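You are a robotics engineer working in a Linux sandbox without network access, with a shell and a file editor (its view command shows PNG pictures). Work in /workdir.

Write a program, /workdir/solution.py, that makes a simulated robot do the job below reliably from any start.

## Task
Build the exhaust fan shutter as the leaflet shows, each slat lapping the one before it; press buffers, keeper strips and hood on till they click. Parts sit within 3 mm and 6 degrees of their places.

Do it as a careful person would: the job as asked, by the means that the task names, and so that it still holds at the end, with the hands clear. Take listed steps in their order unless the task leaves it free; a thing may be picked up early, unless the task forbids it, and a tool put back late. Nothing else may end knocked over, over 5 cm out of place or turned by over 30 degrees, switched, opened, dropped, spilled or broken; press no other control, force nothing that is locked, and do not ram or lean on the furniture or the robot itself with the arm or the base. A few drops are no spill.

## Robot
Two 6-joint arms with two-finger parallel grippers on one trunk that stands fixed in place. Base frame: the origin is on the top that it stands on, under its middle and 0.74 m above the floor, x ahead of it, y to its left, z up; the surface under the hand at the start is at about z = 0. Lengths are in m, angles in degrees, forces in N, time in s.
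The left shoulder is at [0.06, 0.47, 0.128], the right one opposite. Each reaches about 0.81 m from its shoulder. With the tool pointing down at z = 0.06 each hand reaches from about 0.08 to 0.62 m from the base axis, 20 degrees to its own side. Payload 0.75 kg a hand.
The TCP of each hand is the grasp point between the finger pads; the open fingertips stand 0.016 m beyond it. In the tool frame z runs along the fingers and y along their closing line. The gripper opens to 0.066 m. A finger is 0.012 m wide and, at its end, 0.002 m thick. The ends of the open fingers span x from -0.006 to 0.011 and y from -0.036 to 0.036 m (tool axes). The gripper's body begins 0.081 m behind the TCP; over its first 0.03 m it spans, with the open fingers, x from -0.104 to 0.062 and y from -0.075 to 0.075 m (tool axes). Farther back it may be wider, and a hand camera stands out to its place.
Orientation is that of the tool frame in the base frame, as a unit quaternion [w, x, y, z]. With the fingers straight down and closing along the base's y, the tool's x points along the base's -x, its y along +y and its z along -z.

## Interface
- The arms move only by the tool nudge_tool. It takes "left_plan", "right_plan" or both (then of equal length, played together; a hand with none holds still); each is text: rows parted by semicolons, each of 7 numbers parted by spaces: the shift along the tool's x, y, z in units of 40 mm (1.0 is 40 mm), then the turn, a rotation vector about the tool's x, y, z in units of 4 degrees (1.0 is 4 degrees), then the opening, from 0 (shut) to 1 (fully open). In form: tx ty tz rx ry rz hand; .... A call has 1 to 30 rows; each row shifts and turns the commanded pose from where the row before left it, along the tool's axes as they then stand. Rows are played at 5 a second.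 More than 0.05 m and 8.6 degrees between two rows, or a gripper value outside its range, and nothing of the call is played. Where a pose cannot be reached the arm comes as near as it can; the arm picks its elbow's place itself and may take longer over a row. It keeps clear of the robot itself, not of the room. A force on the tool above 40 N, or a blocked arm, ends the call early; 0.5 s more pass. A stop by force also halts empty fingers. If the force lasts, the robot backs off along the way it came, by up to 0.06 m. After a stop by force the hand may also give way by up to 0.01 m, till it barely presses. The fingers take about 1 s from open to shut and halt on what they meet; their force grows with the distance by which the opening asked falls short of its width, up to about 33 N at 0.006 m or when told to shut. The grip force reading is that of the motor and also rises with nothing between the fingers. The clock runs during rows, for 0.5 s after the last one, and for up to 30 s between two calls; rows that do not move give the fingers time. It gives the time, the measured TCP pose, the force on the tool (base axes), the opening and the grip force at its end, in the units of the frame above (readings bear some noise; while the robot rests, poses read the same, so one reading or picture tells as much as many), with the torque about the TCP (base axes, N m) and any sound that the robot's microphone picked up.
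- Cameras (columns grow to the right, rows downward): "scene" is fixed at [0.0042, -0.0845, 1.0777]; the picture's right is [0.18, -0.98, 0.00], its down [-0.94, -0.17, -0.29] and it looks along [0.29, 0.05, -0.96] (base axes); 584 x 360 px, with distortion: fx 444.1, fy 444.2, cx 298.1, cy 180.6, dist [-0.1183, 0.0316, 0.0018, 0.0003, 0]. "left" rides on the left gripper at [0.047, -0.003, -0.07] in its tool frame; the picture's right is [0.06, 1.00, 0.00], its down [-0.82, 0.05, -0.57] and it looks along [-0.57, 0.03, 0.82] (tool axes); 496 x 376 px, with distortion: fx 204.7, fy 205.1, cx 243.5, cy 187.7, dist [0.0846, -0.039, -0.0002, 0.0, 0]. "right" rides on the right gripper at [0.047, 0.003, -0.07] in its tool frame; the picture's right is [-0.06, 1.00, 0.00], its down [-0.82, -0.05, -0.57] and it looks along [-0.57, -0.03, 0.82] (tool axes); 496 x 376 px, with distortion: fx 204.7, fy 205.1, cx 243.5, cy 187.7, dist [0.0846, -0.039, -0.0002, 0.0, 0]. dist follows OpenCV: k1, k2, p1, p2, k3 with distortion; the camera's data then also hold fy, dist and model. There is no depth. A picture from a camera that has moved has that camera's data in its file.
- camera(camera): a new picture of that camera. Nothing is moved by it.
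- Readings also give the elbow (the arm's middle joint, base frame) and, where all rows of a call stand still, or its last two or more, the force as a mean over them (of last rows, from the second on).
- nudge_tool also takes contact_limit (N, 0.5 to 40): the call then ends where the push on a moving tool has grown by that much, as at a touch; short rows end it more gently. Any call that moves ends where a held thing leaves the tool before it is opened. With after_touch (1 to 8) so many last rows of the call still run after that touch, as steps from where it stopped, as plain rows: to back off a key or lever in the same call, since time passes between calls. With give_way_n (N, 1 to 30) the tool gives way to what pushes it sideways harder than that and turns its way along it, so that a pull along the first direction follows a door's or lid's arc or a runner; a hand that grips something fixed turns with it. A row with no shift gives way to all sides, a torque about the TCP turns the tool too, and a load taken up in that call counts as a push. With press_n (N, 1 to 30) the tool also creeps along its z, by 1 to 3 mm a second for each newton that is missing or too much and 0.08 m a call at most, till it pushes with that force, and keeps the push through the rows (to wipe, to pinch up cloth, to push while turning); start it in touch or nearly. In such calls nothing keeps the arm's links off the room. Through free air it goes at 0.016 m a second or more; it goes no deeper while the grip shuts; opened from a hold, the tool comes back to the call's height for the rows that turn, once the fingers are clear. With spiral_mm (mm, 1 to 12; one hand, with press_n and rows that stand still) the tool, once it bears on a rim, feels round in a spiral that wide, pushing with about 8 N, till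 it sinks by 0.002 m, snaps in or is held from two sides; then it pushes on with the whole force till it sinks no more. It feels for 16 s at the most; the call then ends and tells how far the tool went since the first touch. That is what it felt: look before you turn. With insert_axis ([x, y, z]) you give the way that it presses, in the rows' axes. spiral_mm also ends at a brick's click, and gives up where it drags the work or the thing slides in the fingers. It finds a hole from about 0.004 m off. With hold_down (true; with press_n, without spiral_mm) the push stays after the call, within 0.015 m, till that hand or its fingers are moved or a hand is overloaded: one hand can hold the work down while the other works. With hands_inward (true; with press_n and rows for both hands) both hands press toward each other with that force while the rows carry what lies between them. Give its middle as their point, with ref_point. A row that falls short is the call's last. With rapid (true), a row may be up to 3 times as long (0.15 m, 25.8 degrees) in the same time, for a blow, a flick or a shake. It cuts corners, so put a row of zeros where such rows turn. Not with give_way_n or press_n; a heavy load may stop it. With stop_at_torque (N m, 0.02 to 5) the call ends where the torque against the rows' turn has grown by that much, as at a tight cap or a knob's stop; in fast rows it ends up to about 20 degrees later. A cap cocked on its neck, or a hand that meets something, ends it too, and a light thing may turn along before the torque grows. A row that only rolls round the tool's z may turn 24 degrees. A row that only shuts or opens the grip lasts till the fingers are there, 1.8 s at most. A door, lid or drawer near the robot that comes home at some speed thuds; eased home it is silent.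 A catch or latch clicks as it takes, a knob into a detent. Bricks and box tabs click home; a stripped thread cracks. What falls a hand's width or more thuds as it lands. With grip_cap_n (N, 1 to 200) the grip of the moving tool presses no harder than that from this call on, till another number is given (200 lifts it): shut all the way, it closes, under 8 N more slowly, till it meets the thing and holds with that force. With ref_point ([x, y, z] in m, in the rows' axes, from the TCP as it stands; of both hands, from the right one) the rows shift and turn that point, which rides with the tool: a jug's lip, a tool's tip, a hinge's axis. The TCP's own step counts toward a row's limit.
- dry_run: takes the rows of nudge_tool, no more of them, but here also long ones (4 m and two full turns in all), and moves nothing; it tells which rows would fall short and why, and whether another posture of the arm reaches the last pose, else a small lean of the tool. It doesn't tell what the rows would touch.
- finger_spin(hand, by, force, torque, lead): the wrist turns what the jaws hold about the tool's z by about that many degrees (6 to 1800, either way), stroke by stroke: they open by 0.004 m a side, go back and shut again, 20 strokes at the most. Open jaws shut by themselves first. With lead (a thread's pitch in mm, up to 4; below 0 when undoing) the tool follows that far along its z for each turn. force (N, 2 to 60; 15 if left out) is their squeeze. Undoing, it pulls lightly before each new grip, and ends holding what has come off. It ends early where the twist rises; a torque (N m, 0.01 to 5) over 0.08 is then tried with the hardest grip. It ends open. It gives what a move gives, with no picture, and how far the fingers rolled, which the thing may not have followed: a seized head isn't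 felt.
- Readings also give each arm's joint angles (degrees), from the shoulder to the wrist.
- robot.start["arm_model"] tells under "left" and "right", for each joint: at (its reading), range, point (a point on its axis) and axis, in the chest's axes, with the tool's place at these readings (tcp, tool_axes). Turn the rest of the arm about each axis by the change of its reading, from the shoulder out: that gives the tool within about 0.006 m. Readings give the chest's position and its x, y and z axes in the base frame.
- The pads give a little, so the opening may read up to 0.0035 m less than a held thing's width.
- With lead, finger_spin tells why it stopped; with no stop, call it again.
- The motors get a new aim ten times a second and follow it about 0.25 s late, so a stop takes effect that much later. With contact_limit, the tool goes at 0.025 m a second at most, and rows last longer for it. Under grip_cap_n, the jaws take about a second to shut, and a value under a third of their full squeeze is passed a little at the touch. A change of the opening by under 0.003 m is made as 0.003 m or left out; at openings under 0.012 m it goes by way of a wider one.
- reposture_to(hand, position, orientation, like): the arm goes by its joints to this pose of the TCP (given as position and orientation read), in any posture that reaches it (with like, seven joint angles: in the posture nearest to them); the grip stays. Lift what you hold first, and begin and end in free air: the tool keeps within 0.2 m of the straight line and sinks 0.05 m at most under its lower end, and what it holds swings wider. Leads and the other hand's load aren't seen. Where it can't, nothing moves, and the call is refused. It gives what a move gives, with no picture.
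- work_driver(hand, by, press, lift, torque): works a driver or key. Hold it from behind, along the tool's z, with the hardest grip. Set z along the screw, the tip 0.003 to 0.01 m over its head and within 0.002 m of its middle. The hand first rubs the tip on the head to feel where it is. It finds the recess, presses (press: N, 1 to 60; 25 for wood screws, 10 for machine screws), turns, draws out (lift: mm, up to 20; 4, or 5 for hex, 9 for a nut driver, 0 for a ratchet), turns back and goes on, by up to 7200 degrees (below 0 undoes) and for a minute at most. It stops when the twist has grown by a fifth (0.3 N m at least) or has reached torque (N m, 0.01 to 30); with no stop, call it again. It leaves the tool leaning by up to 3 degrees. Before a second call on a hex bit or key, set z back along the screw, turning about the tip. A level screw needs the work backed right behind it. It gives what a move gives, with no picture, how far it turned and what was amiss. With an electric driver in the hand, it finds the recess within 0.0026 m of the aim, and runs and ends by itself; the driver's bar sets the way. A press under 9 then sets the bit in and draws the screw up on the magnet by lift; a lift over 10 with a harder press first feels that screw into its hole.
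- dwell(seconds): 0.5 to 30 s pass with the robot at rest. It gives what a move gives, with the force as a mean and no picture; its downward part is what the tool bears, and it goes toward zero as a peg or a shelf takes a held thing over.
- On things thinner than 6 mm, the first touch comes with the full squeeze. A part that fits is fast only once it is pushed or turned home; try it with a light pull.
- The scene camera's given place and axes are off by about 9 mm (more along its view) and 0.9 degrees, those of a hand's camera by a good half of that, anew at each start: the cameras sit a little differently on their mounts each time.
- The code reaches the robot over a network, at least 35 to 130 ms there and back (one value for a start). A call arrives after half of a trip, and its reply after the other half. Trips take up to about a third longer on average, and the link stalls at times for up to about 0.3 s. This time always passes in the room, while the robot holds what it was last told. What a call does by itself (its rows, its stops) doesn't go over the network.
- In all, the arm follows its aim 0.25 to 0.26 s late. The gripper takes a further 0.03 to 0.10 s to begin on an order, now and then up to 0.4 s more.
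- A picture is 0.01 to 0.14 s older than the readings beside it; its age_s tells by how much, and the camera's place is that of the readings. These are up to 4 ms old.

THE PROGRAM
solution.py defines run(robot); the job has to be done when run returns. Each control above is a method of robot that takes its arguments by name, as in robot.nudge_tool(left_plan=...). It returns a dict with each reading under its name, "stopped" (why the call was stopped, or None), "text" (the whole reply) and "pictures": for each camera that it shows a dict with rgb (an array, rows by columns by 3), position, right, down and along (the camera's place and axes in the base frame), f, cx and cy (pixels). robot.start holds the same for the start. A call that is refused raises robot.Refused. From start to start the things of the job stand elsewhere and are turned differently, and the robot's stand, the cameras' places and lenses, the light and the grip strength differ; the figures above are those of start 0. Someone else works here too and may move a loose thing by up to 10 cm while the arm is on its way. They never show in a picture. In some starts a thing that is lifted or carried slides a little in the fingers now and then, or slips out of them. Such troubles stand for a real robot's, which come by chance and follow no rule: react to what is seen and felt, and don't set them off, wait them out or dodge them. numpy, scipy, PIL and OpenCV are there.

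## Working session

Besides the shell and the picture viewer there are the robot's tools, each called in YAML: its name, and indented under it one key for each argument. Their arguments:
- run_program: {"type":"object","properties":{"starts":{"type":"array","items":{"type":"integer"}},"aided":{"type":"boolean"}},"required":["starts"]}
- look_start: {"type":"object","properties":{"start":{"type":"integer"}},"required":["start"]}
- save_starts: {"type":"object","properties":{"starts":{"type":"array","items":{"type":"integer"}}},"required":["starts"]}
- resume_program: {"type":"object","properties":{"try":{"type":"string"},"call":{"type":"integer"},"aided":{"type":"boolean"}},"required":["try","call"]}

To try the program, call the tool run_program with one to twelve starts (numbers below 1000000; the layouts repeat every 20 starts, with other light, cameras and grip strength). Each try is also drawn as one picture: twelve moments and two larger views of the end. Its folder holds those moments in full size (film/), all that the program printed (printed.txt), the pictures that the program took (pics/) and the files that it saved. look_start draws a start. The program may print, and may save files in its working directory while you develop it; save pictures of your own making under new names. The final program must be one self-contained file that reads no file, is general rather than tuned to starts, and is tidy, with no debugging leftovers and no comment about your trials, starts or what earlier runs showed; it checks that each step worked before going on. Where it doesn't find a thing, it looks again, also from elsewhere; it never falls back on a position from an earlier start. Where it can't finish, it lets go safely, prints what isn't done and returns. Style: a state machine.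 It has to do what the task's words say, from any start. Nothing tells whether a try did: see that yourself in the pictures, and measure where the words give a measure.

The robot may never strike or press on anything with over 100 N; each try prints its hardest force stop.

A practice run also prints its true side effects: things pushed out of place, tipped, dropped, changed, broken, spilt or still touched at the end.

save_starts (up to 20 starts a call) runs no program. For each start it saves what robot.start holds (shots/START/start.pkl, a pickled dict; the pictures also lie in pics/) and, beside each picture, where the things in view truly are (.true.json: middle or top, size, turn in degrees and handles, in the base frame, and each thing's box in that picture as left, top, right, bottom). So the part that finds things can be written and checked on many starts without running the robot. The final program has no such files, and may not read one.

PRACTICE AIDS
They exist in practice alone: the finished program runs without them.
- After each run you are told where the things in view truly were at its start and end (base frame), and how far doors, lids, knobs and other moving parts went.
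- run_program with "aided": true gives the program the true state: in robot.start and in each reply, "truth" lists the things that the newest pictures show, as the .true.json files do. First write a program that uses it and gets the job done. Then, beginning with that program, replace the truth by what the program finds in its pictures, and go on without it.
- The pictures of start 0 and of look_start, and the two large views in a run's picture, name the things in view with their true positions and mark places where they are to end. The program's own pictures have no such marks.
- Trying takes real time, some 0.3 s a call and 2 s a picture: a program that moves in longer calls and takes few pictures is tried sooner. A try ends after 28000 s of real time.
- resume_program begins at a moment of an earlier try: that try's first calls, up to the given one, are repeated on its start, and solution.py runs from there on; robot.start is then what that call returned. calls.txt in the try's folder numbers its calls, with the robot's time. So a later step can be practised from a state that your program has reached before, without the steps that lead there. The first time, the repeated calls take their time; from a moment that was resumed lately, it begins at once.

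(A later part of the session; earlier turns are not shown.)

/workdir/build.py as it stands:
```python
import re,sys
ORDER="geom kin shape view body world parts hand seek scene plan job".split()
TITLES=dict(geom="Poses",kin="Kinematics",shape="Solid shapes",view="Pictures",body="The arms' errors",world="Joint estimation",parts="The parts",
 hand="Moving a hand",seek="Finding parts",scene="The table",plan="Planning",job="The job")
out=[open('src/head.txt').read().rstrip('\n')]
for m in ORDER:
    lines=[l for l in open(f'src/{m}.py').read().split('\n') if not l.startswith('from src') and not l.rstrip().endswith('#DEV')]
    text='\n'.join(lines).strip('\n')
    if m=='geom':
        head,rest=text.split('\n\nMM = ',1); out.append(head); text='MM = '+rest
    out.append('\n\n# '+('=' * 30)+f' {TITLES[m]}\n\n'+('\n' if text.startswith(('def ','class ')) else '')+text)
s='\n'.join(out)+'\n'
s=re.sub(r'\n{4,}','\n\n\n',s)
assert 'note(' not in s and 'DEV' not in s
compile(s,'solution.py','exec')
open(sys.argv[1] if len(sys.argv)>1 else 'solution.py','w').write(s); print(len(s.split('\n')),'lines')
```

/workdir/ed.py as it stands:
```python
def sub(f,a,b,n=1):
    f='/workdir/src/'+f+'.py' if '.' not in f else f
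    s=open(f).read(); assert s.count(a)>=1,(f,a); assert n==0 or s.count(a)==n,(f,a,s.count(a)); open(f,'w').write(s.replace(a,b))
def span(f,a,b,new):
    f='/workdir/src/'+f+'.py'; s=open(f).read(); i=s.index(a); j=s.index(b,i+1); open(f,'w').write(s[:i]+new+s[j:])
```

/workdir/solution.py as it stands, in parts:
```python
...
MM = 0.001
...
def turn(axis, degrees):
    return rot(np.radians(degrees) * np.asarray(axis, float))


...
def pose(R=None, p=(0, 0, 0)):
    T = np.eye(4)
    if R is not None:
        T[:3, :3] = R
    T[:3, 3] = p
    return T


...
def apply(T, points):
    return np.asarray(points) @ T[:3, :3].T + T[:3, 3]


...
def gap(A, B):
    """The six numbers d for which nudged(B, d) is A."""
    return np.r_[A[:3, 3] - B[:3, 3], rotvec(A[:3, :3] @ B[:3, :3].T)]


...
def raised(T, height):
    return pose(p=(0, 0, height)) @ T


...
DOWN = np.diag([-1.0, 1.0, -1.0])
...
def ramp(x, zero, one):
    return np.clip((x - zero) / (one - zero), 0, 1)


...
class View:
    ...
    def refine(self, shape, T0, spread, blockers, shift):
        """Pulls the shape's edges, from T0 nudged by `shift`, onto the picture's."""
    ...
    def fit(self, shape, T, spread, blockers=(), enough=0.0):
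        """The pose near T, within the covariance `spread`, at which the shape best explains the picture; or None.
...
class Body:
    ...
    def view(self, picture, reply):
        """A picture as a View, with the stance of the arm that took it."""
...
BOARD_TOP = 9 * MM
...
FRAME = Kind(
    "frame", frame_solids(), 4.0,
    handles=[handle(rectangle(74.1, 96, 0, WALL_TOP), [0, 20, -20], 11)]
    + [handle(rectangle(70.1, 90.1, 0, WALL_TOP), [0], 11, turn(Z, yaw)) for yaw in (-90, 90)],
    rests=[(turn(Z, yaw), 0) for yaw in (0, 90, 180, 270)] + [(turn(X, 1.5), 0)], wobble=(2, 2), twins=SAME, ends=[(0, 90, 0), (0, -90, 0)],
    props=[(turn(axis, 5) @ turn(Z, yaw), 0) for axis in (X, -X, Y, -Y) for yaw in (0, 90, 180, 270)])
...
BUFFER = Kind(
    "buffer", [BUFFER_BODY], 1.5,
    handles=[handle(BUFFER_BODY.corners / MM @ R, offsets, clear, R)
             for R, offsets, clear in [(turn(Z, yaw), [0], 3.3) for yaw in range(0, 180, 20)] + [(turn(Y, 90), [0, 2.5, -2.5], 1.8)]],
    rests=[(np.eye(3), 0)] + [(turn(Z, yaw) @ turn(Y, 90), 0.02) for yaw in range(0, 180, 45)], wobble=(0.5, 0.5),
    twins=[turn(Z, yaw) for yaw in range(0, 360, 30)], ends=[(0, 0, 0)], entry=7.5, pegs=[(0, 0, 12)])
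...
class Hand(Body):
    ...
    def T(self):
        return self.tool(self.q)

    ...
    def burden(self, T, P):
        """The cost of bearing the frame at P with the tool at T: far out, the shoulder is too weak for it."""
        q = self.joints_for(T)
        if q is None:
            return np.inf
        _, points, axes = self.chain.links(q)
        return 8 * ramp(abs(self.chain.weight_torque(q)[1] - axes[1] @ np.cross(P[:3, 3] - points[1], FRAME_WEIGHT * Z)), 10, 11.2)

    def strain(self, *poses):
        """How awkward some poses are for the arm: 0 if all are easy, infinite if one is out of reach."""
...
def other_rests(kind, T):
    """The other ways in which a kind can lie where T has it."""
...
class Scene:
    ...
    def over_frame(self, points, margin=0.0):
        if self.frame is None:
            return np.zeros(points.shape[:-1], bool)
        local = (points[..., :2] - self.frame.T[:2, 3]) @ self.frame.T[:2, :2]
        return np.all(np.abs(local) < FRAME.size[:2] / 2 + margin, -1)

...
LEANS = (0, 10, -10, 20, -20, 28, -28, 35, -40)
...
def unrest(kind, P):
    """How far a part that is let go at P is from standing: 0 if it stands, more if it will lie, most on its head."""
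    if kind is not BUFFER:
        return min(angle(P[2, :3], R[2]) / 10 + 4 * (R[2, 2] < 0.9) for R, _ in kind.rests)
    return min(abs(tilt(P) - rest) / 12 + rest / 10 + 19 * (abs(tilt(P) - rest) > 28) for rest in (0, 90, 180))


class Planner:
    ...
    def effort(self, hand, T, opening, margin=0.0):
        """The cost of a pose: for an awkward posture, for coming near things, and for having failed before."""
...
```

```bash
cd /workdir; sed -n 1385,1412p solution.py; echo ------; sed -n 1612,1735p solution.py
```

```text
        askew = lax > 1 or self.near_frame(kind, lead.point)
        for rests, lax in [(kind.rests, lax)] + [(kind.props, max(lax, 2))] * bool(askew):
            for R, _ in rests if best[0] < 0.78 else ():
                for way, middle in self.lies(view, lead, turn(Z, lead.yaw) @ R):
                    place = resting(kind, way, middle, np.sqrt(lax) * (1.5 if kind is BUFFER else 4), lax)
                    ray = (middle - eye) / (eye - middle)[2]
                    place.doubt[:3, :3] += (lax * 9 * MM) ** 2 * np.outer(ray, ray) * (kind is not FRAME or leaning(kind, way))
                    best = max(best, self.agree([view], kind, place), key=lambda guess: guess[0])
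        return best

    def weigh(self, views, kind, poses):
        """The ways in which a part can lie at or like some poses, each with how well it explains some views; the best first."""
        ways = [(T[:3, :3], apply(T, kind.middle)) for T in poses] + [(R, apply(poses[0], kind.middle)) for R in other_rests(kind, poses[0])]
        return sorted((self.agree(views, kind, resting(kind, R, middle, 4, 2)) for R, middle in ways), key=lambda guess: -guess[0])

    def find(self, view, kind, place, blockers):
        T, cov = self.world.expect(view, place)
        fit = view.fit(kind.shape, T, 2 * cov, self.blockers(view, kind) + list(blockers), 0.76)
        if fit and kind is FRAME and fit.count < 130 and len(self.seated) > 5:
            # Where little of the frame itself shows, what is seated in it tells whether the right edges were taken.
            whole = max(view.fit(self.assembly, T, 2 * cov, blockers), view.refine(self.assembly, T, 2 * cov, blockers, gap(fit.T, T)), key=worth)
            ahead = apply(inv(fit.T), T[2, 3] * np.array([[0, -0.4, 1], [0, 0.4, 1]]))
            if whole and np.abs(apply(whole.T, ahead) - apply(fit.T, ahead)).max() > 1.3 * MM:
                fit = whole
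        return fit if fit and fit.count >= 15 else None

    def adopt(self, views, kind, T):
        """The place of a part that some views show at T. The arms learn from them."""
------
            cramped = max(0, 0.014 - space[self.scene.cells(under)].min()) / (2 * MM)
            sites.append((self.remoteness(site) + cramped + 60 * max(0, np.mean(self.scene.ground(under) > 4 * MM) - 0.02), site))
        return sorted(sites, key=lambda site: site[0])[:6]

    @staticmethod
    def remoteness(T):
        """How far a frame at T is from where the hands reach it best; up to 1 is near enough."""
        return np.linalg.norm(np.r_[T[:2, 3] - FRAME_HOME[:2], wrap(heading(T) - FRAME_HOME[2])] / (0.016, 0.018, 12))

    def delivery(self, hand, kind, held, width, goals):
        """The cheapest of some (cost, pose) to which a hand can bring a part."""
        def extra(P):
            T = P @ inv(held)
            return hand.strain(raised(T, 0.05)) + (hand.strain(T) + hand.burden(T, P) if kind is FRAME else self.effort(hand, T, width + 3 * MM))

        return cheapest([(cost + 0.1 * max(0, slant(P @ inv(held)) - 22), P) for cost, P in goals if slant(P @ inv(held)) < 38], extra)

    @staticmethod
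    def detour(kind, held):
        """The cost of a grip that cannot deliver: the part has to be handed over or set down first."""
        if kind is not BUFFER and slant(held) > 60:
            return 8 + 4 * ramp(abs(held[0, 3]), 0.045, 0.02) + max(0, slant(held) - 145) / 5
        return 12 + min(unrest(kind, pose(DOWN @ turn(Y, lean)) @ held) for lean in LEANS)

    def pick(self, kind, P, goals):
        """The hand, grasp and opening with which to pick up a part at P. If it is hemmed in, getting it out comes first."""
        def extra(option):
            hand, grasp, spare = option
            T, width, _ = grasp.at(P)
            cost = self.effort(hand, T, width + spare) + hand.strain(raised(T, 0.08 if kind is FRAME else 0.06))
            cost += hand.burden(T, P) if kind is FRAME else 0
            if cost == np.inf:
                return cost
            if kind is FRAME and (end := hand.joints_for(goals[0][1] @ inv(P) @ T)) is not None:
                cost += abs(end - hand.joints_for(T))[5] / np.pi
            helds = [squared(kind, inv(T) @ P)] + [inv(T) @ P] * (kind is SLAT)
            onward = max(min(self.delivery(hand, kind, held, width, goals)[0], self.detour(kind, held)) for held in helds)
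            return cost + onward / (1 + self.blocked)

        options = [(cost + grasp.skew(kind, P) + self.blocked * abs(grasp.lean) / 6, grasp) for cost, grasp in grasps(kind, P)]
        options = [(cost + narrow, (hand, grasp, spare)) for cost, grasp in options for hand in self.hands
                   for narrow, spare in ((0, 0.013), (0.8, 0.007))]
        cost, best = cheapest(options, extra)
        if best is None:
            raise Trouble(f"the {kind.name} is out of reach")
        return best

    def righting(self, P):
        """The cost of the easiest grip from which a buffer that falls over from P can be stood up."""
        along = unit(P[:3, 2] * (1, 1, 0) + 1e-3 * X)
        lying = pose(np.c_[Z, np.cross(along, Z), along], apply(P, BUFFER.middle) - BUFFER.middle[2] * along)
        grips = [Grasp(BUFFER.handles[-1], way, 0, 28 * way, 0, 0).at(lying)[0] for way in (1, -1)]
        return min([8] + [self.effort(hand, T, 0.025) + hand.strain(raised(T, 0.08)) for T in grips for hand in self.hands])

    def parking(self, hand, kind, held, width, helper):
        """A pose in which to set a part down on bare ground, upright if it can be, where `helper` reaches it."""
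        outline = footprint(kind.size[:2] / 2 + (0.03 if kind is BUFFER else 0.012))
        points = np.vstack([apply(held, kind.shape.corners), finger_points(width)])
        stances = [(unrest(kind, pose(R) @ held), R) for lean in LEANS for roll in (0, 6, -6) for R in [DOWN @ turn(X, roll) @ turn(Y, lean)]]
        stances = sorted(stances, key=lambda stance: stance[0])[:3]
        options = []
        for spot in grid((0.14, -0.42), (0.47, 0.43), 0.025).reshape(-1, 2):
            reach = np.linalg.norm(spot - helper.shoulder[:2])
            away = np.linalg.norm(spot - hand.T[:2, 3]) / (0.1 if kind is BUFFER else 0.2) + 8 * ramp(reach, 0.48, 0.66) + 8 * ramp(reach, 0.3, 0.2) + 4 * ramp(spot[0], 0.22, 0.14)
            away += 4 * ramp(self.scene.leaflet_room(np.r_[spot, 0][None])[0], 0.15, 0.05)
            for yaw in range(0, 360, 30):
                under = apply(pose(turn(Z, yaw), np.r_[spot, 0]), outline)
                heights = self.scene.ground(under)
                level = min(np.median(heights), BOARD_TOP)
                # The boards carry cradles that the chart does not show.
                rough = (7 if kind is BUFFER else 3) * ramp(level, 0, BOARD_TOP) + 30 * np.mean((np.abs(heights - level) > 3 * MM) | self.scene.over_frame(under, 0.1 * self.scene.frame_lost))
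                for cost, R in stances:
                    R = turn(Z, yaw) @ R
                    T = pose(R, np.r_[spot - (R @ apply(held, kind.middle))[:2], level - (points @ R[2]).min()])
                    options.append((cost + away + rough, T))

        def extra(T):
            cost = self.effort(hand, raised(T, 1 * MM), width + 0.008) + hand.strain(raised(T, 0.05))
            return cost + self.righting(T @ held) if kind is BUFFER and cost < np.inf and tilt(T @ held) > 28 else cost

        cost, T = cheapest(options, extra)
        if T is None:
            raise Trouble(f"there is nowhere to set the {kind.name} down")
        return T

    def poke(self, point, along):
        """A hand and a pose in which its shut fingertips touch a point, lying across a part that runs `along` that heading."""
        options = []
        for yaw, lean, roll in itertools.product((90, -90, 45, -45, 135, -135), (0, 8, -8, 16, -16, 24, -24), (0, 10, -10)):
            R = turn(Z, along + yaw) @ DOWN @ turn(Y, lean) @ turn(X, roll)
            T = pose(R, point - R @ (FINGERTIPS[0] - np.sign(lean) * 3 * MM * X))
            options += [(abs(abs(yaw) - 90) / 45 + abs(lean) / 8 + abs(roll) / 8, (hand, T)) for hand in self.hands]
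        best = cheapest(options, lambda o: self.effort(o[0], raised(o[1], 4 * MM), 0) + o[0].strain(raised(o[1], 0.04)))[1]
        if best is None:
            raise Trouble("a peg is out of reach")
        return best

    def meeting(self, giver, held, taker, kind, goals):
        """Where the giver is to hold out a part, and the taker's pose in the part's axes."""
        fingers = apply(inv(held), finger_points(0.04))
        takes = []
        for cost, grasp in grasps(kind, np.eye(4)):
            G, width, _ = grasp.at(np.eye(4))
            apart = np.linalg.norm(apply(G, finger_points(width + 0.014))[:, None] - fingers, axis=2).min()
            cost += 8 * ramp(apart, 0.035, 0.01) + max(0, angle(G[:3, 2], held[2, :3]) - 120) / 5
            takes.append((cost + min(self.delivery(taker, kind, inv(G), width, goals)[0], 10), G))
        options = []
        for cost, G in sorted(takes, key=lambda take: take[0])[:4]:
            # Both hands slant down toward the part, each from its own side.
            down, across = unit(G[:3, 2] + held[2, :3] + 1e-3 * X), unit(G[:3, 2] - held[2, :3]) * -np.sign(taker.shoulder[1])
            level = DOWN @ np.linalg.inv(np.c_[unit(np.cross(across, down)), across, np.cross(unit(np.cross(across, down)), across)])
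            for x, y, z, yaw, roll in itertools.product((0.25, 0.32), (-0.16, -0.08, 0, 0.08, 0.16), (0.13, 0.18), range(-40, 41, 20), (0, 12, -12)):
                P = pose(turn(Z, yaw) @ turn(X, roll) @ level, (x, y, z))
                low = ramp(apply(P, kind.corners)[:, 2].min(), 0.09, 0.06)
                options.append((cost + abs(roll) / 12 + abs(yaw) / 40 + 10 * (z - 0.13) + 9 * low + self.scene.over_frame(P[:3, 3]), (P, G)))

        def extra(option):
            P, G = option
            return (self.effort(giver, P @ inv(held), FULL_OPENING) + giver.strain(P @ inv(held) @ pose(p=-0.07 * Z))
                    + self.effort(taker, P @ G, FULL_OPENING) + taker.strain(P @ G @ pose(p=-0.09 * Z)))

        cost, best = cheapest(options, extra)
        if best is None:
            raise Trouble("the hands cannot meet")
```

```bash
cd /workdir; cp -r src old/src_046; cp solution.py old/solution_046.py; cat > p16.py <<'EOF'
from ed import sub
sub('parts', '''    rests: the ways in which it can lie, each with how unusual that is; props: those in which it leans on something; wobble: by how many degrees it may lie off a rest
    (roll, pitch); twins: turns that change nothing about it; ends: its points that have to meet the frame; entry: the
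    height over its seat at which they first can; play: how far off they may then be; pegs: the places on its top that are
    pressed; pins: its black points."""
''', '''    rests: the ways in which it can lie, each with how unusual that is; props: those in which it leans on something;
    wobble: by how many degrees it may lie off a rest (roll, pitch); twins: turns that change nothing about it;
    ends: its points that have to meet the frame; entry: the height over its seat at which they first can;
    play: how far off they may then be; pegs: the places on its top that are pressed; pins: its black points."""
''')
sub('parts', '''(-1.75, 36), (-9, 9.8))], [24, 34, 14, 46, 60], 3, bite=3.5)],''', '''(-1.75, 36), (-9, 9.8))],
                    [24, 34, 14, 46, 60], 3, bite=3.5)],''')
sub('scene', '''        ways = [(T[:3, :3], apply(T, kind.middle)) for T in poses] + [(R, apply(poses[0], kind.middle)) for R in other_rests(kind, poses[0])]
''', '''        ways = [(T[:3, :3], apply(T, kind.middle)) for T in poses]
        ways += [(R, apply(poses[0], kind.middle)) for R in other_rests(kind, poses[0])]
''')
sub('scene', '''            whole = max(view.fit(self.assembly, T, 2 * cov, blockers), view.refine(self.assembly, T, 2 * cov, blockers, gap(fit.T, T)), key=worth)
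''', '''            whole = max(view.fit(self.assembly, T, 2 * cov, blockers),
                        view.refine(self.assembly, T, 2 * cov, blockers, gap(fit.T, T)), key=worth)
''')
sub('plan', '''            return hand.strain(raised(T, 0.05)) + (hand.strain(T) + hand.burden(T, P) if kind is FRAME else self.effort(hand, T, width + 3 * MM))
''', '''            there = hand.strain(T) + hand.burden(T, P) if kind is FRAME else self.effort(hand, T, width + 3 * MM)
            return hand.strain(raised(T, 0.05)) + there
''')
sub('plan', '''        stances = [(unrest(kind, pose(R) @ held), R) for lean in LEANS for roll in (0, 6, -6) for R in [DOWN @ turn(X, roll) @ turn(Y, lean)]]
        stances = sorted(stances, key=lambda stance: stance[0])[:3]
''', '''        stances = [DOWN @ turn(X, roll) @ turn(Y, lean) for lean in LEANS for roll in (0, 6, -6)]
        stances = sorted(((unrest(kind, pose(R) @ held), R) for R in stances), key=lambda stance: stance[0])[:3]
''')
sub('plan', '''            away = np.linalg.norm(spot - hand.T[:2, 3]) / (0.1 if kind is BUFFER else 0.2) + 8 * ramp(reach, 0.48, 0.66) + 8 * ramp(reach, 0.3, 0.2) + 4 * ramp(spot[0], 0.22, 0.14)
''', '''            away = np.linalg.norm(spot - hand.T[:2, 3]) / (0.1 if kind is BUFFER else 0.2)
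            away += 8 * ramp(reach, 0.48, 0.66) + 8 * ramp(reach, 0.3, 0.2) + 4 * ramp(spot[0], 0.22, 0.14)
''')
sub('plan', '''                rough = (7 if kind is BUFFER else 3) * ramp(level, 0, BOARD_TOP) + 30 * np.mean((np.abs(heights - level) > 3 * MM) | self.scene.over_frame(under, 0.1 * self.scene.frame_lost))
''', '''                rough = (7 if kind is BUFFER else 3) * ramp(level, 0, BOARD_TOP)
                rough += 30 * np.mean((np.abs(heights - level) > 3 * MM) | self.scene.over_frame(under, 0.1 * self.scene.frame_lost))
''')
sub('plan', '''            for x, y, z, yaw, roll in itertools.product((0.25, 0.32), (-0.16, -0.08, 0, 0.08, 0.16), (0.13, 0.18), range(-40, 41, 20), (0, 12, -12)):
                P = pose(turn(Z, yaw) @ turn(X, roll) @ level, (x, y, z))
                low = ramp(apply(P, kind.corners)[:, 2].min(), 0.09, 0.06)
                options.append((cost + abs(roll) / 12 + abs(yaw) / 40 + 10 * (z - 0.13) + 9 * low + self.scene.over_frame(P[:3, 3]), (P, G)))
''', '''            spots = itertools.product((0.25, 0.32), (-0.16, -0.08, 0, 0.08, 0.16), (0.13, 0.18))
            for spot, yaw, roll in itertools.product(spots, range(-40, 41, 20), (0, 12, -12)):
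                P = pose(turn(Z, yaw) @ turn(X, roll) @ level, spot)
                height = 10 * (spot[2] - 0.13) + 9 * ramp(apply(P, kind.corners)[:, 2].min(), 0.09, 0.06)
                options.append((cost + abs(roll) / 12 + abs(yaw) / 40 + height + self.scene.over_frame(P[:3, 3]), (P, G)))
''')
sub('body', '''    @classmethod
    def covers(cls, opening):''', '''    @staticmethod
    def covers(opening):''')
EOF
python p16.py && python build.py && python lint.py; sed -n 1740,2290p solution.py | head -c 29000
```

```text
2287 lines
unused []
attrs never read set()
edges unused locals {'spacing'}
long []
[]
        cost, best = cheapest(options, extra)
        if best is None:
            raise Trouble("the hands cannot meet")
        return best


# ============================== The job

REST = np.array([0.24, 0.34, 0.17])
SURVEY = np.array([(0.19, 0.1, 0.25), (0.33, 0.1, 0.25), (0.42, 0.29, 0.25), (0.28, 0.29, 0.25), (0.15, 0.29, 0.25)])
# The ways in which a part may have slid between the pads.
SLIDES = [placed(x, 0, z, turn(Y, pitch)) for x in (0, -5, 5) for z in (0, 4, 8, 12) for pitch in (0, -4, 4, -8, 8)]
PRESS_LIMIT = {BUFFER: 26, KEEPER: 35, HOOD: 34}
FRAME_SAG = 0.015
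MOST_POKES = 3
MOST_SETBACKS = 10
MOST_SET_DOWNS = 8


class Job:
    """The state machine. Each state does one step, checks it, and returns the next state."""

    def __init__(self, robot):
        self.hands = [Hand(robot, side) for side in ("left", "right")]
        self.world = World(self.hands)
        self.scene = Scene(self.world)
        self.plan = Planner(self.scene, self.hands)
        self.hand = self.hands[1]  # the hand at work; the other one rests
        self.kind = FRAME  # what is being handled
        self.part, self.held, self.target = None, None, None  # its place, its pose in the tool, its seat in the frame
        self.askew = False  # whether it hangs in the fingers in some unknown way
        self.released = False  # whether it has been let go on its seat
        self.site = 0  # how remote the frame was when both hands last looked at it
        self.views, self.visited, self.hint, self.overview = [], [], None, None
        self.surveys = self.misses = self.setbacks = self.set_downs = self.pokes = 0

    def run(self, state="begin"):
        while state != "done":
            try:
                state = getattr(self, state)()
            except Exception as trouble:
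                print(f"{self.kind.name}, {state}: {trouble}")
                self.setbacks += 1
                state = "done" if state == "give_up" else "recover" if self.setbacks <= MOST_SETBACKS else "give_up"

    @property
    def seat(self):
        return SEATS[len(self.scene.seated)]

    @property
    def clicked(self):
        return len(self.kind.pegs) > 0 and sum(hand.clicks for hand in self.hands) > 0

    # ---- moving and looking

    def other(self, hand):
        return self.hands[1 - self.hands.index(hand)]

    def travel(self, hand, T):
        load = np.zeros((0, 3))
        if hand is self.hand and self.held is not None:
            load = apply(self.held, self.kind.corners)
            if self.askew:
                load = np.vstack([load, FINGERTIPS + np.linalg.norm(load - FINGERTIPS, axis=1).max() * Z])
            elif self.kind is FRAME:
                load = np.vstack([load, load + FRAME_SAG * Z])
        try:
            hand.follow(self.plan.route(hand, T, load))
        except Trouble:
            self.plan.failed.append(T)
            raise

    def rest(self, hand):
        self.travel(hand, pose(DOWN, REST * hand.mirror))

    def use(self, hand):
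        if self.hand is not hand:
            self.rest(self.hand)
        self.hand = hand

    def look_at(self, hand, corners, azimuth, dip=22):
        self.use(hand)
        hand.opening = FULL_OPENING
        self.travel(hand, self.plan.vantage(hand, corners, azimuth, dip))
        view = hand.look()
        self.scene.chart(view)
        return view

    def goals(self):
        """The poses, each with a cost, to which the thing in hand is to go."""
        if self.kind is FRAME:
            return self.plan.frame_sites()
        return [(0, self.scene.frame.T @ self.seat.release @ twin) for twin in self.kind.twins]

    def remember(self, P):
        """Notes that the part is likely to be found at about P."""
        point = apply(P, self.kind.middle)
        self.hint = Lead(self.kind, np.r_[point[:2], 0.012], heading(P))

    # ---- finding

    def begin(self):
        self.rest(self.other(self.hand))
        return "survey"

    def survey(self):
        self.views, self.visited = [], []
        swing = turn(Z, (0, 50, -50)[self.surveys % 3])
        self.surveys += 1
        for hand in (self.hand, self.other(self.hand)):
            self.use(hand)
            hand.opening = FULL_OPENING
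            for point in SURVEY:
                T = pose(swing @ DOWN, point * hand.mirror)
                if self.plan.effort(hand, T, FULL_OPENING) < 3:
                    self.travel(hand, T)
                    self.views.append(self.scene.discount(hand.look()))
        self.scene.chart_anew(self.views)
        return "find"

    def leads(self):
        found = [lead for view in self.views for lead in self.scene.loose_leads(view, self.kind)]
        spent = [lead.point for lead in self.visited if lead.kind is self.kind]
        kept = []
        for lead in sorted(found, key=lambda lead: -lead.score):
            if all(np.linalg.norm(lead.point[:2] - point[:2]) > 0.022 for point in spent + [other.point for other in kept]):
                kept.append(lead)
        return kept[:3 + 2 * self.misses]

    def changes(self):
        """Leads on and round the frame, from what has changed there since the overview."""
        earlier, frame = self.overview
        hand = earlier.stance.body
        self.use(hand)
        hand.opening = FULL_OPENING
        self.travel(hand, hand.tool(earlier.stance.q))
        view = hand.look()
        self.scene.sight_frame(view)
        self.scene.discount(view).keep_changes(earlier, frame.T @ inv(self.scene.frame.T), 0.025)
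        found = leads(view, self.kind, self.kind.shape, self.scene.leaflet_room, foot=0.025)
        found = [lead for lead in found if self.scene.near_frame(self.kind, lead.point)]
        return found[:2 + self.misses]

    def find(self):
        if self.scene.frame_lost or self.kind is not FRAME and self.plan.remoteness(self.scene.frame.T) > max(self.site + 1, 3):
            self.kind, self.hint, self.overview, self.scene.frame, self.scene.frame_misses = FRAME, None, None, None, 0
            return "survey"
        strayed = self.overview and (self.misses or self.setbacks and self.hint and self.scene.near_frame(self.kind, self.hint.point))
        for lead in (self.changes() if strayed and self.kind is not FRAME else []) + [self.hint] * bool(self.hint) + self.leads():
            self.visited.append(lead)
            self.hint = None
            self.part = self.examine(lead)
            if self.part:
                for view in self.views:
                    view.fill(view.free, apply(inv(view.camera) @ self.part.T, self.kind.outline(3 * MM)), 0)
                self.misses = 0
                return "calibrate" if self.kind is FRAME else self.judge(inv(self.scene.frame.T) @ self.part.T) or "pick"
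        self.views, self.misses = [], self.misses + 1
        raise Trouble("not found")

    def examine(self, lead):
        """Looks at a lead from two to four sides. Returns the place of the part, if it is one."""
        kind, lax = lead.kind, 1 + min(self.misses, 2)
        views, (score, T) = ([lead.view], self.scene.first_guess(lead.view, lead, lax)) if lead.fresh else ([], (0, None))
        hand = min(self.hands, key=lambda hand: np.linalg.norm(lead.point - hand.shoulder))
        along = wrap(2 * lead.yaw) / 2
        for azimuth, dip in ((along - 90 * np.sign(along + 0.1), 22), (along, 22), (along + 20, 45), (along + 160, 45)):
            outline = apply(pose(turn(Z, lead.yaw), lead.point), (kind.outline(0.012) - kind.middle) * (1, 1, 0.7))
            view = self.scene.discount(self.look_at(hand, outline, azimuth, dip))
            near = self.scene.loose_leads(view, kind, lead.point)
            if not near and score < 0.7 and not self.scene.near_frame(kind, lead.point):
                return None
            seen = min(near, key=lambda other: np.linalg.norm(other.point - lead.point) - 0.1 * other.score, default=lead)
            alone, anew = self.scene.first_guess(view, seen, lax)
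            views = [view] + views
            guesses = self.scene.weigh(views, kind, [anew] if T is None else [anew, T] if alone > score else [T, anew])
            if guesses[0][0] < alone - 0.15 and not (lead.fresh and score > 0.7):
                views, guesses = [view], self.scene.weigh([view], kind, [anew])
            score, T = guesses[0]
            astray = np.linalg.norm(seen.point - lead.point) > 0.03 and len(views) == 1
            point, yaw = (apply(T, kind.middle), heading(T)) if score > 0.6 else (seen.point, seen.yaw)
            lead = Lead(kind, point, yaw, view=lead.view)
            clear = all(score > rival + 0.04 for rival, other in guesses if unlike(kind, T, other))
            if score < 0.45 and not astray or len(views) > 1 and (score < 0.55 or clear and (score > 0.8 or len(views) > 2)):
                break
        if score < 0.62:
            return None
        if kind is SLAT and score < 0.8:
            hood = self.scene.first_guess(view, Lead(HOOD, point, yaw), 1)[1]
            if self.scene.weigh(views, HOOD, [hood])[0][0] > score + 0.07:
                return None
        place = self.scene.adopt(views, kind, T)
        return self.find_hole(hand, place, views) if kind is BUFFER else place

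    def find_hole(self, hand, place, views):
        """Tells a buffer's hollow end from its closed one. Returns its place with z toward the closed end."""
        votes = sum(hole_vote(view, self.world.expect(view, place)[0]) for view in views)
        for end, dip in ((1, 50), (-1, 50), (1, 35), (-1, 35)):
            outward = end * place.T[:3, 2]
            if abs(votes) < 0.9 and outward[2] > -0.7:
                side = (np.degrees(np.arctan2(-outward[1], -outward[0])), dip) if outward[2] < 0.7 else (heading(hand.T) + 180, dip - 30)
                view = self.look_at(hand, apply(place.T, 2 * BUFFER.corners - BUFFER.middle), *side)
                if self.scene.sight(view, BUFFER, place):
                    votes += hole_vote(view, self.world.expect(view, place)[0])
        return resting(BUFFER, place.T[:3, :3] @ turn(X, 180), apply(place.T, BUFFER.middle), 1) if votes > 0 else place

    def calibrate(self):
        """Both hands look at the frame from several sides, which tells each arm's errors."""
        self.scene.frame, views = self.part, []
        for hand in (self.hand, self.other(self.hand)):
            for azimuth in (-50, 50) if self.set_downs or self.scene.seated else (0, -80, 80, -150):
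                views.append(self.look_at(hand, apply(self.scene.frame.T, FRAME.corners * (0.8, 0.8, 1)), azimuth * hand.mirror[1]))
                if not self.scene.sight_frame(views[-1]):
                    self.views, self.scene.frame = [], None
                    raise Trouble("the frame is not where it was")
        self.scene.chart_anew(self.views + views)
        self.part = self.scene.frame
        if leaning(FRAME, self.part.T):
            return "pick"
        self.site = self.plan.remoteness(self.part.T)
        if self.site > (3 if self.scene.seated else 1) and self.set_downs < 3:
            if self.site > self.plan.remoteness(self.plan.frame_sites()[0][1]) + 0.7:
                return "pick"
        self.kind, self.set_downs = self.seat.kind, 0
        return "check" if self.released else "find"

    def next_part(self):
        for hand in self.hands:
            hand.clicks = 0
        self.setbacks = self.set_downs = self.pokes = 0
        self.released, self.hint, self.plan.failed, self.plan.blocked = False, None, [], 0
        if len(self.scene.seated) == len(SEATS):
            self.rest(self.hand)
            return "done"
        self.kind = self.seat.kind
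        view = self.look_at(self.hand, apply(self.scene.frame.T, FRAME.corners), heading(self.hand.T) + 180, 10)
        self.overview = (view, self.scene.frame) if self.scene.sight_frame(view) else None
        return "find"

    # ---- handling

    def close_on(self, hand, width):
        hand.grip(0)
        if not width - 7 * MM < hand.width < width + 3 * MM:
            raise Trouble("the fingers did not close on it as they should")

    def see_held(self, view, guesses, doubt):
        """Finds from a view how the part sits in the fingers."""
        hand, kind = self.hand, self.kind
        if hand.width < 4 * MM:
            raise Trouble("it has left the fingers")
        into, riders = inv(hand.mount), self.scene.riders if kind is FRAME else []
        if kind is BUFFER:
            # One picture tells too little about so small a thing: it is taken to sit as before, unless it has plainly slid.
            doubt = np.diag(np.r_[0.5 * MM, 0.3 * MM, 0.7 * MM, np.radians([0.4, 1.5, 0.4])] ** 2)
        cov = both(into[:3, :3]) @ doubt @ both(into[:3, :3].T)
        fit = max((view.fit(kind.shape, into @ guess, cov, riders, 0.72) for guess in guesses), key=worth)
        if worth(fit) < 0.85:
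            slides = [slide for slide in SLIDES if kind is not BUFFER or slide[2, 3] < 5 * MM]
            slid = max((view.refine(kind.shape, into @ slide @ guesses[0], cov, riders, np.zeros(6)) for slide in slides), key=worth)
            slid = slid and view.fit(kind.shape, slid.T, cov, riders)
            if worth(slid) < 0.7:
                slid = max(slid, view.fit(kind.shape, into @ guesses[0], 9 * cov, riders, 0.72), key=worth)
            if worth(slid) > worth(fit) + (0.1 if kind is BUFFER else 0.06):
                fit = slid
        if fit and worth(fit) < 0.76 and kind in (SLAT, HOOD):
            flips = [pose(p=kind.middle) @ pose(turn(axis, 180)) @ pose(p=-kind.middle) for axis in (X, Y, Z)]
            flipped = max((view.fit(kind.shape, fit.T @ flip, 9 * cov, riders, 0.72) for flip in flips), key=worth)
            if worth(flipped) > worth(fit) + 0.12:
                fit = flipped
        self.askew = worth(fit) < 0.6
        if self.askew:
            raise Trouble("it does not sit in the fingers as it should")
        self.held = hand.mount @ fit.T

    def reach_down(self, T, up, above, handle):
        """Lowers the open fingers to T, round the part. A buffer that is close to something is tried a little off its middle, too."""
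        hand, least = self.hand, min(handle.clear + handle.bite, 8 * MM)
        along = 3 * MM * unit(np.cross(T[:3, 1], up))
        asides = sorted((along, -along), key=lambda aside: -self.scene.room(apply(T, finger_points(hand.opening)) + 2 * aside).sum())
        for aside in [0 * along] + asides * (self.kind is BUFFER):
            aim = pose(p=aside) @ T
            hand.move(above @ aim, step=0.012)
            hand.settle(above @ aim, FINGERTIPS, (1, 2), 3)
            short = hand.lower(aim, FINGERTIPS, 1, 4 * MM, up)
            if short > 0.7 * MM:
                hand.relax()
            if short < least + (self.plan.blocked > 0 and self.kind is BUFFER) * 2 * MM:
                return
        self.plan.blocked += 1
        raise Trouble("something is in the fingers' way")

    def pick(self):
        kind, part = self.kind, self.part
        hand, grasp, spare = self.plan.pick(kind, part.T, self.goals())
        self.remember(part.T)
        self.use(hand)
        hand.opening = FULL_OPENING
        T, width, up = grasp.at(part.T)
        above = pose(p=up * (np.ptp(kind.corners @ part.T[:3, :3].T @ up) + 2 * MM))
        self.plan.failed.append(T)
        self.travel(hand, raised(above @ T, 0.02))
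        if not self.scene.sight(hand.look(), kind, part, 0.6):
            self.views, self.hint = [], None
            raise Trouble("it is not where it was")
        T, width, up = grasp.at(part.T)
        hand.opening = min(width + spare, FULL_OPENING)
        self.reach_down(T, up, above, grasp.handle)
        lying = inv(hand.T) @ part.T
        lying[1, 3] = (inv(T) @ part.T)[1, 3]
        self.close_on(hand, width)
        self.held, self.askew, self.pokes, gripped = squared(kind, lying), False, 0, hand.T
        hand.move(raised(gripped, 0.055), step=0.012)
        try:
            self.see_held(hand.look(), [self.held, lying], spread(1.5, 2, 3, 2) if kind is not FRAME else spread(3, 6, 3, 2))
        except Trouble:
            if self.askew:
                self.lay_down(gripped)
            raise
        self.plan.failed.pop()
        self.plan.blocked = 0
        return "route"

    def route(self):
        cost, goal = self.plan.delivery(self.hand, self.kind, self.held, self.hand.width, self.goals())
        detour = self.plan.detour(self.kind, self.held)
        if self.kind is FRAME:
            self.target = goal if cost < detour else None
            return "set_down"
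        if cost > detour:
            return "hand_over" if self.kind is not BUFFER and slant(self.held) > 60 else "set_down"
        self.target = inv(self.scene.frame.T) @ goal
        return "insert"

    def let_go(self, spare, bearing=0):
        hand = self.hand
        self.remember(hand.T @ self.held)
        hand.relax(bearing)
        self.held = None
        hand.grip(hand.width + PAD_GIVE + spare)
        hand.back_off(0.03)

    def lay_down(self, T):
        hand = self.hand
        hand.move(raised(T, 0.012), step=0.008)
        hand.lower(raised(T, -5 * MM), FINGERTIPS, 2, 2.5 * MM)
        hand.move(raised(hand.T, 0.6 * MM), step=0.008, free=False)
        self.let_go(0.008)

    def park(self):
        """Sets the thing in hand down: the frame at its site, a part on bare ground."""
        hand, kind = self.hand, self.kind
        if kind is FRAME:
            T = (self.part.T if self.target is None else self.target) @ inv(squared(kind, self.held))
            self.scene.frame = None
        else:
            helper = self.other(hand) if slant(self.held) < 40 and (self.setbacks + self.set_downs) % 2 else hand
            T = self.plan.parking(hand, kind, self.held, hand.width, helper)
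            self.plan.failed.append(T)
        self.travel(hand, raised(T, 0.05 if self.askew else 0.03))
        self.lay_down(T)

    def set_down(self):
        self.set_downs += 1
        self.park()
        return "find" if self.set_downs <= MOST_SET_DOWNS else "give_up"

    def hand_over(self):
        giver, taker, kind = self.hand, self.other(self.hand), self.kind
        P, G = self.plan.meeting(giver, self.held, taker, kind, self.goals())
        self.travel(giver, P @ inv(self.held))
        self.plan.failed.append(giver.T)
        self.see_held(giver.look(), [self.held], spread(1, 1, 1.5, 1.5))
        part = Place(giver.T @ self.held, spread(3, 3, 1.5, 1.5))
        width = np.ptp(kind.handles[0].section[:, 1])
        taker.opening = FULL_OPENING
        self.travel(taker, part.T @ G @ pose(p=-0.09 * Z))
        taker.move(part.T @ G @ pose(p=-0.05 * Z), step=0.015)
        view = taker.look()
        reach = giver.width / 2 / MM + 16
        fingers = Shape([box(-16, 18, -reach, reach, -60, 17, "")])
        if not self.scene.sight(view, kind, part, 0.55, [(fingers, inv(view.camera) @ giver.T)]):
            raise Trouble("the other hand does not see it")
        taker.opening = width + 0.016
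        taker.move(part.T @ G, step=0.008)
        taker.settle(part.T @ G, FINGERTIPS, (1, 1), 4)
        held = inv(taker.T) @ part.T
        self.close_on(taker, width)
        self.hand, self.held = taker, held
        self.withdraw(giver)
        self.see_held(taker.look(), [self.held], spread(2, 2, 3, 3))
        return "route"

    def withdraw(self, hand):
        hand.grip(hand.width + 0.014)
        hand.back_off(0.07)
        self.rest(hand)

    # ---- building

    def see_both(self, doubt):
        """One picture tells how the part sits in the fingers and where the frame is. Returns how far its ends are off the seat."""
        view = self.hand.look()
        self.see_held(view, [self.held], doubt)
        if not self.scene.sight_frame(view, [(self.kind.shape, inv(self.hand.mount) @ self.held)]):
            raise Trouble("the frame is not where it was")
        off = apply(inv(self.scene.frame.T) @ self.hand.T @ self.held, self.kind.ends) - apply(self.target, self.kind.ends)
        return off

    def over_seat(self, height, shift=(0, 0)):
        return self.scene.frame.T @ pose(p=np.r_[shift, height]) @ self.target @ inv(self.held)

    def insert(self):
        hand, kind, hover = self.hand, self.kind, self.kind.entry + 2.5 * MM
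        steady, loose = spread(1, 1, 1, 1), spread(1.5, 1.5, 3, 1.5)
        aside = {SCREEN: 0.05, KEEPER: 0.03, HOOD: 0.03}.get(kind, 0) * self.target[:2, 1]
        aside *= -np.sign(aside @ self.target[:2, 3])
        self.travel(hand, min((self.over_seat(kind.entry + 0.03, side * aside) for side in (1, -1, 0)), key=hand.strain))
        self.see_both(loose)
        hand.move(self.over_seat(kind.entry + 0.02), step=0.015)
        for shift in np.array([(0, 0), (0, 0), (0.7, 0.7), (-0.7, -0.7), (0.7, -0.7), (-0.7, 0.7)]) * MM:
            hand.move(self.over_seat(hover + 0.5 * MM, shift), step=0.008)
            for _ in range(3):
                hand.settle(self.over_seat(hover, shift), apply(self.held, kind.ends), (kind.play / 2, 1), 6)
                off = self.see_both(steady)[:, :2] - shift
                if hand.force[2] > TOUCH - 2:
                    hover += 3 * MM
                elif np.abs(off).max() < 0.7 * kind.play * MM:
                    break
            for height in (kind.entry - 7 * MM, 0) if kind is SCREEN else (0,):
                stride = (3 if kind is SCREEN and not height else 2) * MM
                hand.lower(self.over_seat(height, shift), apply(self.held, kind.ends), kind.play / 2, stride)
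                self.scene.touch_frame()
                off = self.see_both(loose)
                highest, widest = (kind.entry - 2.5 * MM, 2.5 * MM) if len(kind.pegs) else (height + 3.5 * MM, 4 * MM)
                if off[:, 2].max() > highest or np.abs(off[:, :2]).max() > widest:
                    break
            else:
                return "release"
            hand.move(raised(hand.T, kind.entry + 2 * MM - height), step=0.004)
        raise Trouble("it does not go in")

    def press(self, limit):
        """Bears down harder and harder, until a click is heard."""
        hand, force, start = self.hand, 12, self.hand.T[:3, 3]
        for _ in range(7):
            hand.push(-force * Z, 6)
            if self.clicked or np.linalg.norm(hand.force) > limit - 2.5 or np.linalg.norm(hand.T[:3, 3] - start) > 0.011:
                break
            force += min(8, limit - np.linalg.norm(hand.force))

    def release(self):
        self.released = True
        if len(self.kind.pegs):
            self.press(PRESS_LIMIT[self.kind])
        self.let_go(3.5 * MM, 5 * bool(len(self.kind.pegs)))
        return "check"

    def check(self):
        """Looks at the part on its seat."""
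        kind, T = self.kind, self.seat.T
        self.scene.touch_frame()
        for azimuth in (0, 90):
            outline = apply(self.scene.frame.T @ T, kind.outline(0.015))
            view = self.look_at(self.hand, outline, heading(self.hand.T) + 180 + azimuth)
            if self.scene.sight_frame(view, [(kind.shape, inv(view.camera) @ self.scene.frame.T @ T)]):
                frame = self.world.expect(view, self.scene.frame)[0]
                axes = both(view.camera[:3, :3].T)
                fit = view.fit(kind.shape, frame @ T, axes @ spread(1.5, 1.5, 1, 1) @ axes.T, [(self.scene.assembly, frame)])
                state = self.judge(T if self.clicked else inv(frame) @ fit.T if worth(fit) > 0.6 else None)
                if state:
                    return state
        self.released = self.scene.frame_lost
        raise Trouble("it is not on its seat")

    def judge(self, found):
        """The next state for a part that is found at a pose in the frame's axes. None if it is not on its seat."""
        if found is None:
            return None
        kind = self.kind
        T = min((self.seat.T @ twin for twin in kind.twins), key=lambda T: np.linalg.norm(gap(found, T)[3:]))
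        off = apply(found, kind.ends) - apply(T, kind.ends)
        if np.abs(off[:, :2]).max() > 3 * MM or tilt(inv(T) @ found) > 15:
            return None
        if off[:, 2].max() > (kind.entry - 1.5 * MM if len(kind.pegs) else 4.5 * MM):
            return None
        if len(kind.pegs) and not self.clicked:
            self.part, self.target = Place(self.scene.frame.T @ found, spread(1, 1, 1, 1)), T
            return "press_home" if self.pokes < MOST_POKES else "turn_over" if kind is KEEPER else None
        self.scene.add_seated(kind, T)
        return "next_part"

    def press_home(self):
        """Presses the part with the shut fingertips: in its middle or over one of its pegs, in turn."""
        kind = self.kind
        spots = apply(self.part.T, np.vstack([kind.pegs.mean(0), kind.pegs]))
        self.released, self.pokes = True, self.pokes + 1
        hand, T = self.plan.poke(spots[(self.pokes - 1) % len(spots)], heading(self.part.T))
        self.use(hand)
        hand.opening = 0
        self.travel(hand, raised(T, 0.012))
        hand.settle(raised(T, 5 * MM), FINGERTIPS, (0.7, 2), 4)
        hand.lower(raised(T, -2 * MM), FINGERTIPS, 0.7)
        self.press(min(PRESS_LIMIT[kind] + 3 * self.pokes, 37))
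        hand.relax()
        hand.back_off(0.015)
        return "check"

    def turn_over(self):
        """A keeper strip looks the same from both faces but clicks only face up: one that will not click is taken as face down."""
        self.part = Place(self.scene.frame.T @ self.target @ placed(0, 0, 12, turn(X, 180)), spread(1, 1, 1, 1))
        self.released, self.setbacks = False, self.setbacks + 1
        return "pick" if self.setbacks <= MOST_SETBACKS else "give_up"

    # ---- setbacks

    def recover(self):
        """Backs the hands out of whatever went wrong, and chooses where to go on."""
        hand, other = self.hand, self.other(self.hand)
        hand.relax()
        if np.linalg.norm(other.T[:3, 3] - REST * other.mirror) > 0.03:
            self.withdraw(other)
        if self.held is not None and (hand.width < 4 * MM or self.released or self.clicked):
            self.remember(hand.T @ self.held)
            self.held = None
        if self.held is None and 4 * MM < hand.width > hand.opening + 2 * MM:
            hand.grip(hand.width + 0.005)
        hand.back_off(max(0.01, 0.09 - hand.T[2, 3]))
        if self.kind is FRAME:
            self.scene.frame = self.target = None
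        if self.held is not None:
            return "route" if self.setbacks % 2 and not self.askew and not self.scene.frame_lost else "set_down"
        if self.kind is not FRAME and (self.released or self.clicked) and not self.scene.frame_lost:
            return "check"
        return "find" if self.views or self.hint else "survey"

    def give_up(self):
        print("Not done: " + ", ".join(seat.kind.name for seat in SEATS[len(self.scene.seated):]))
        self.recover()
        if self.held is not None:
            self.park()
        self.rest(self.hand)
        return "done"


def run(robot):
    Job(robot).run()
```

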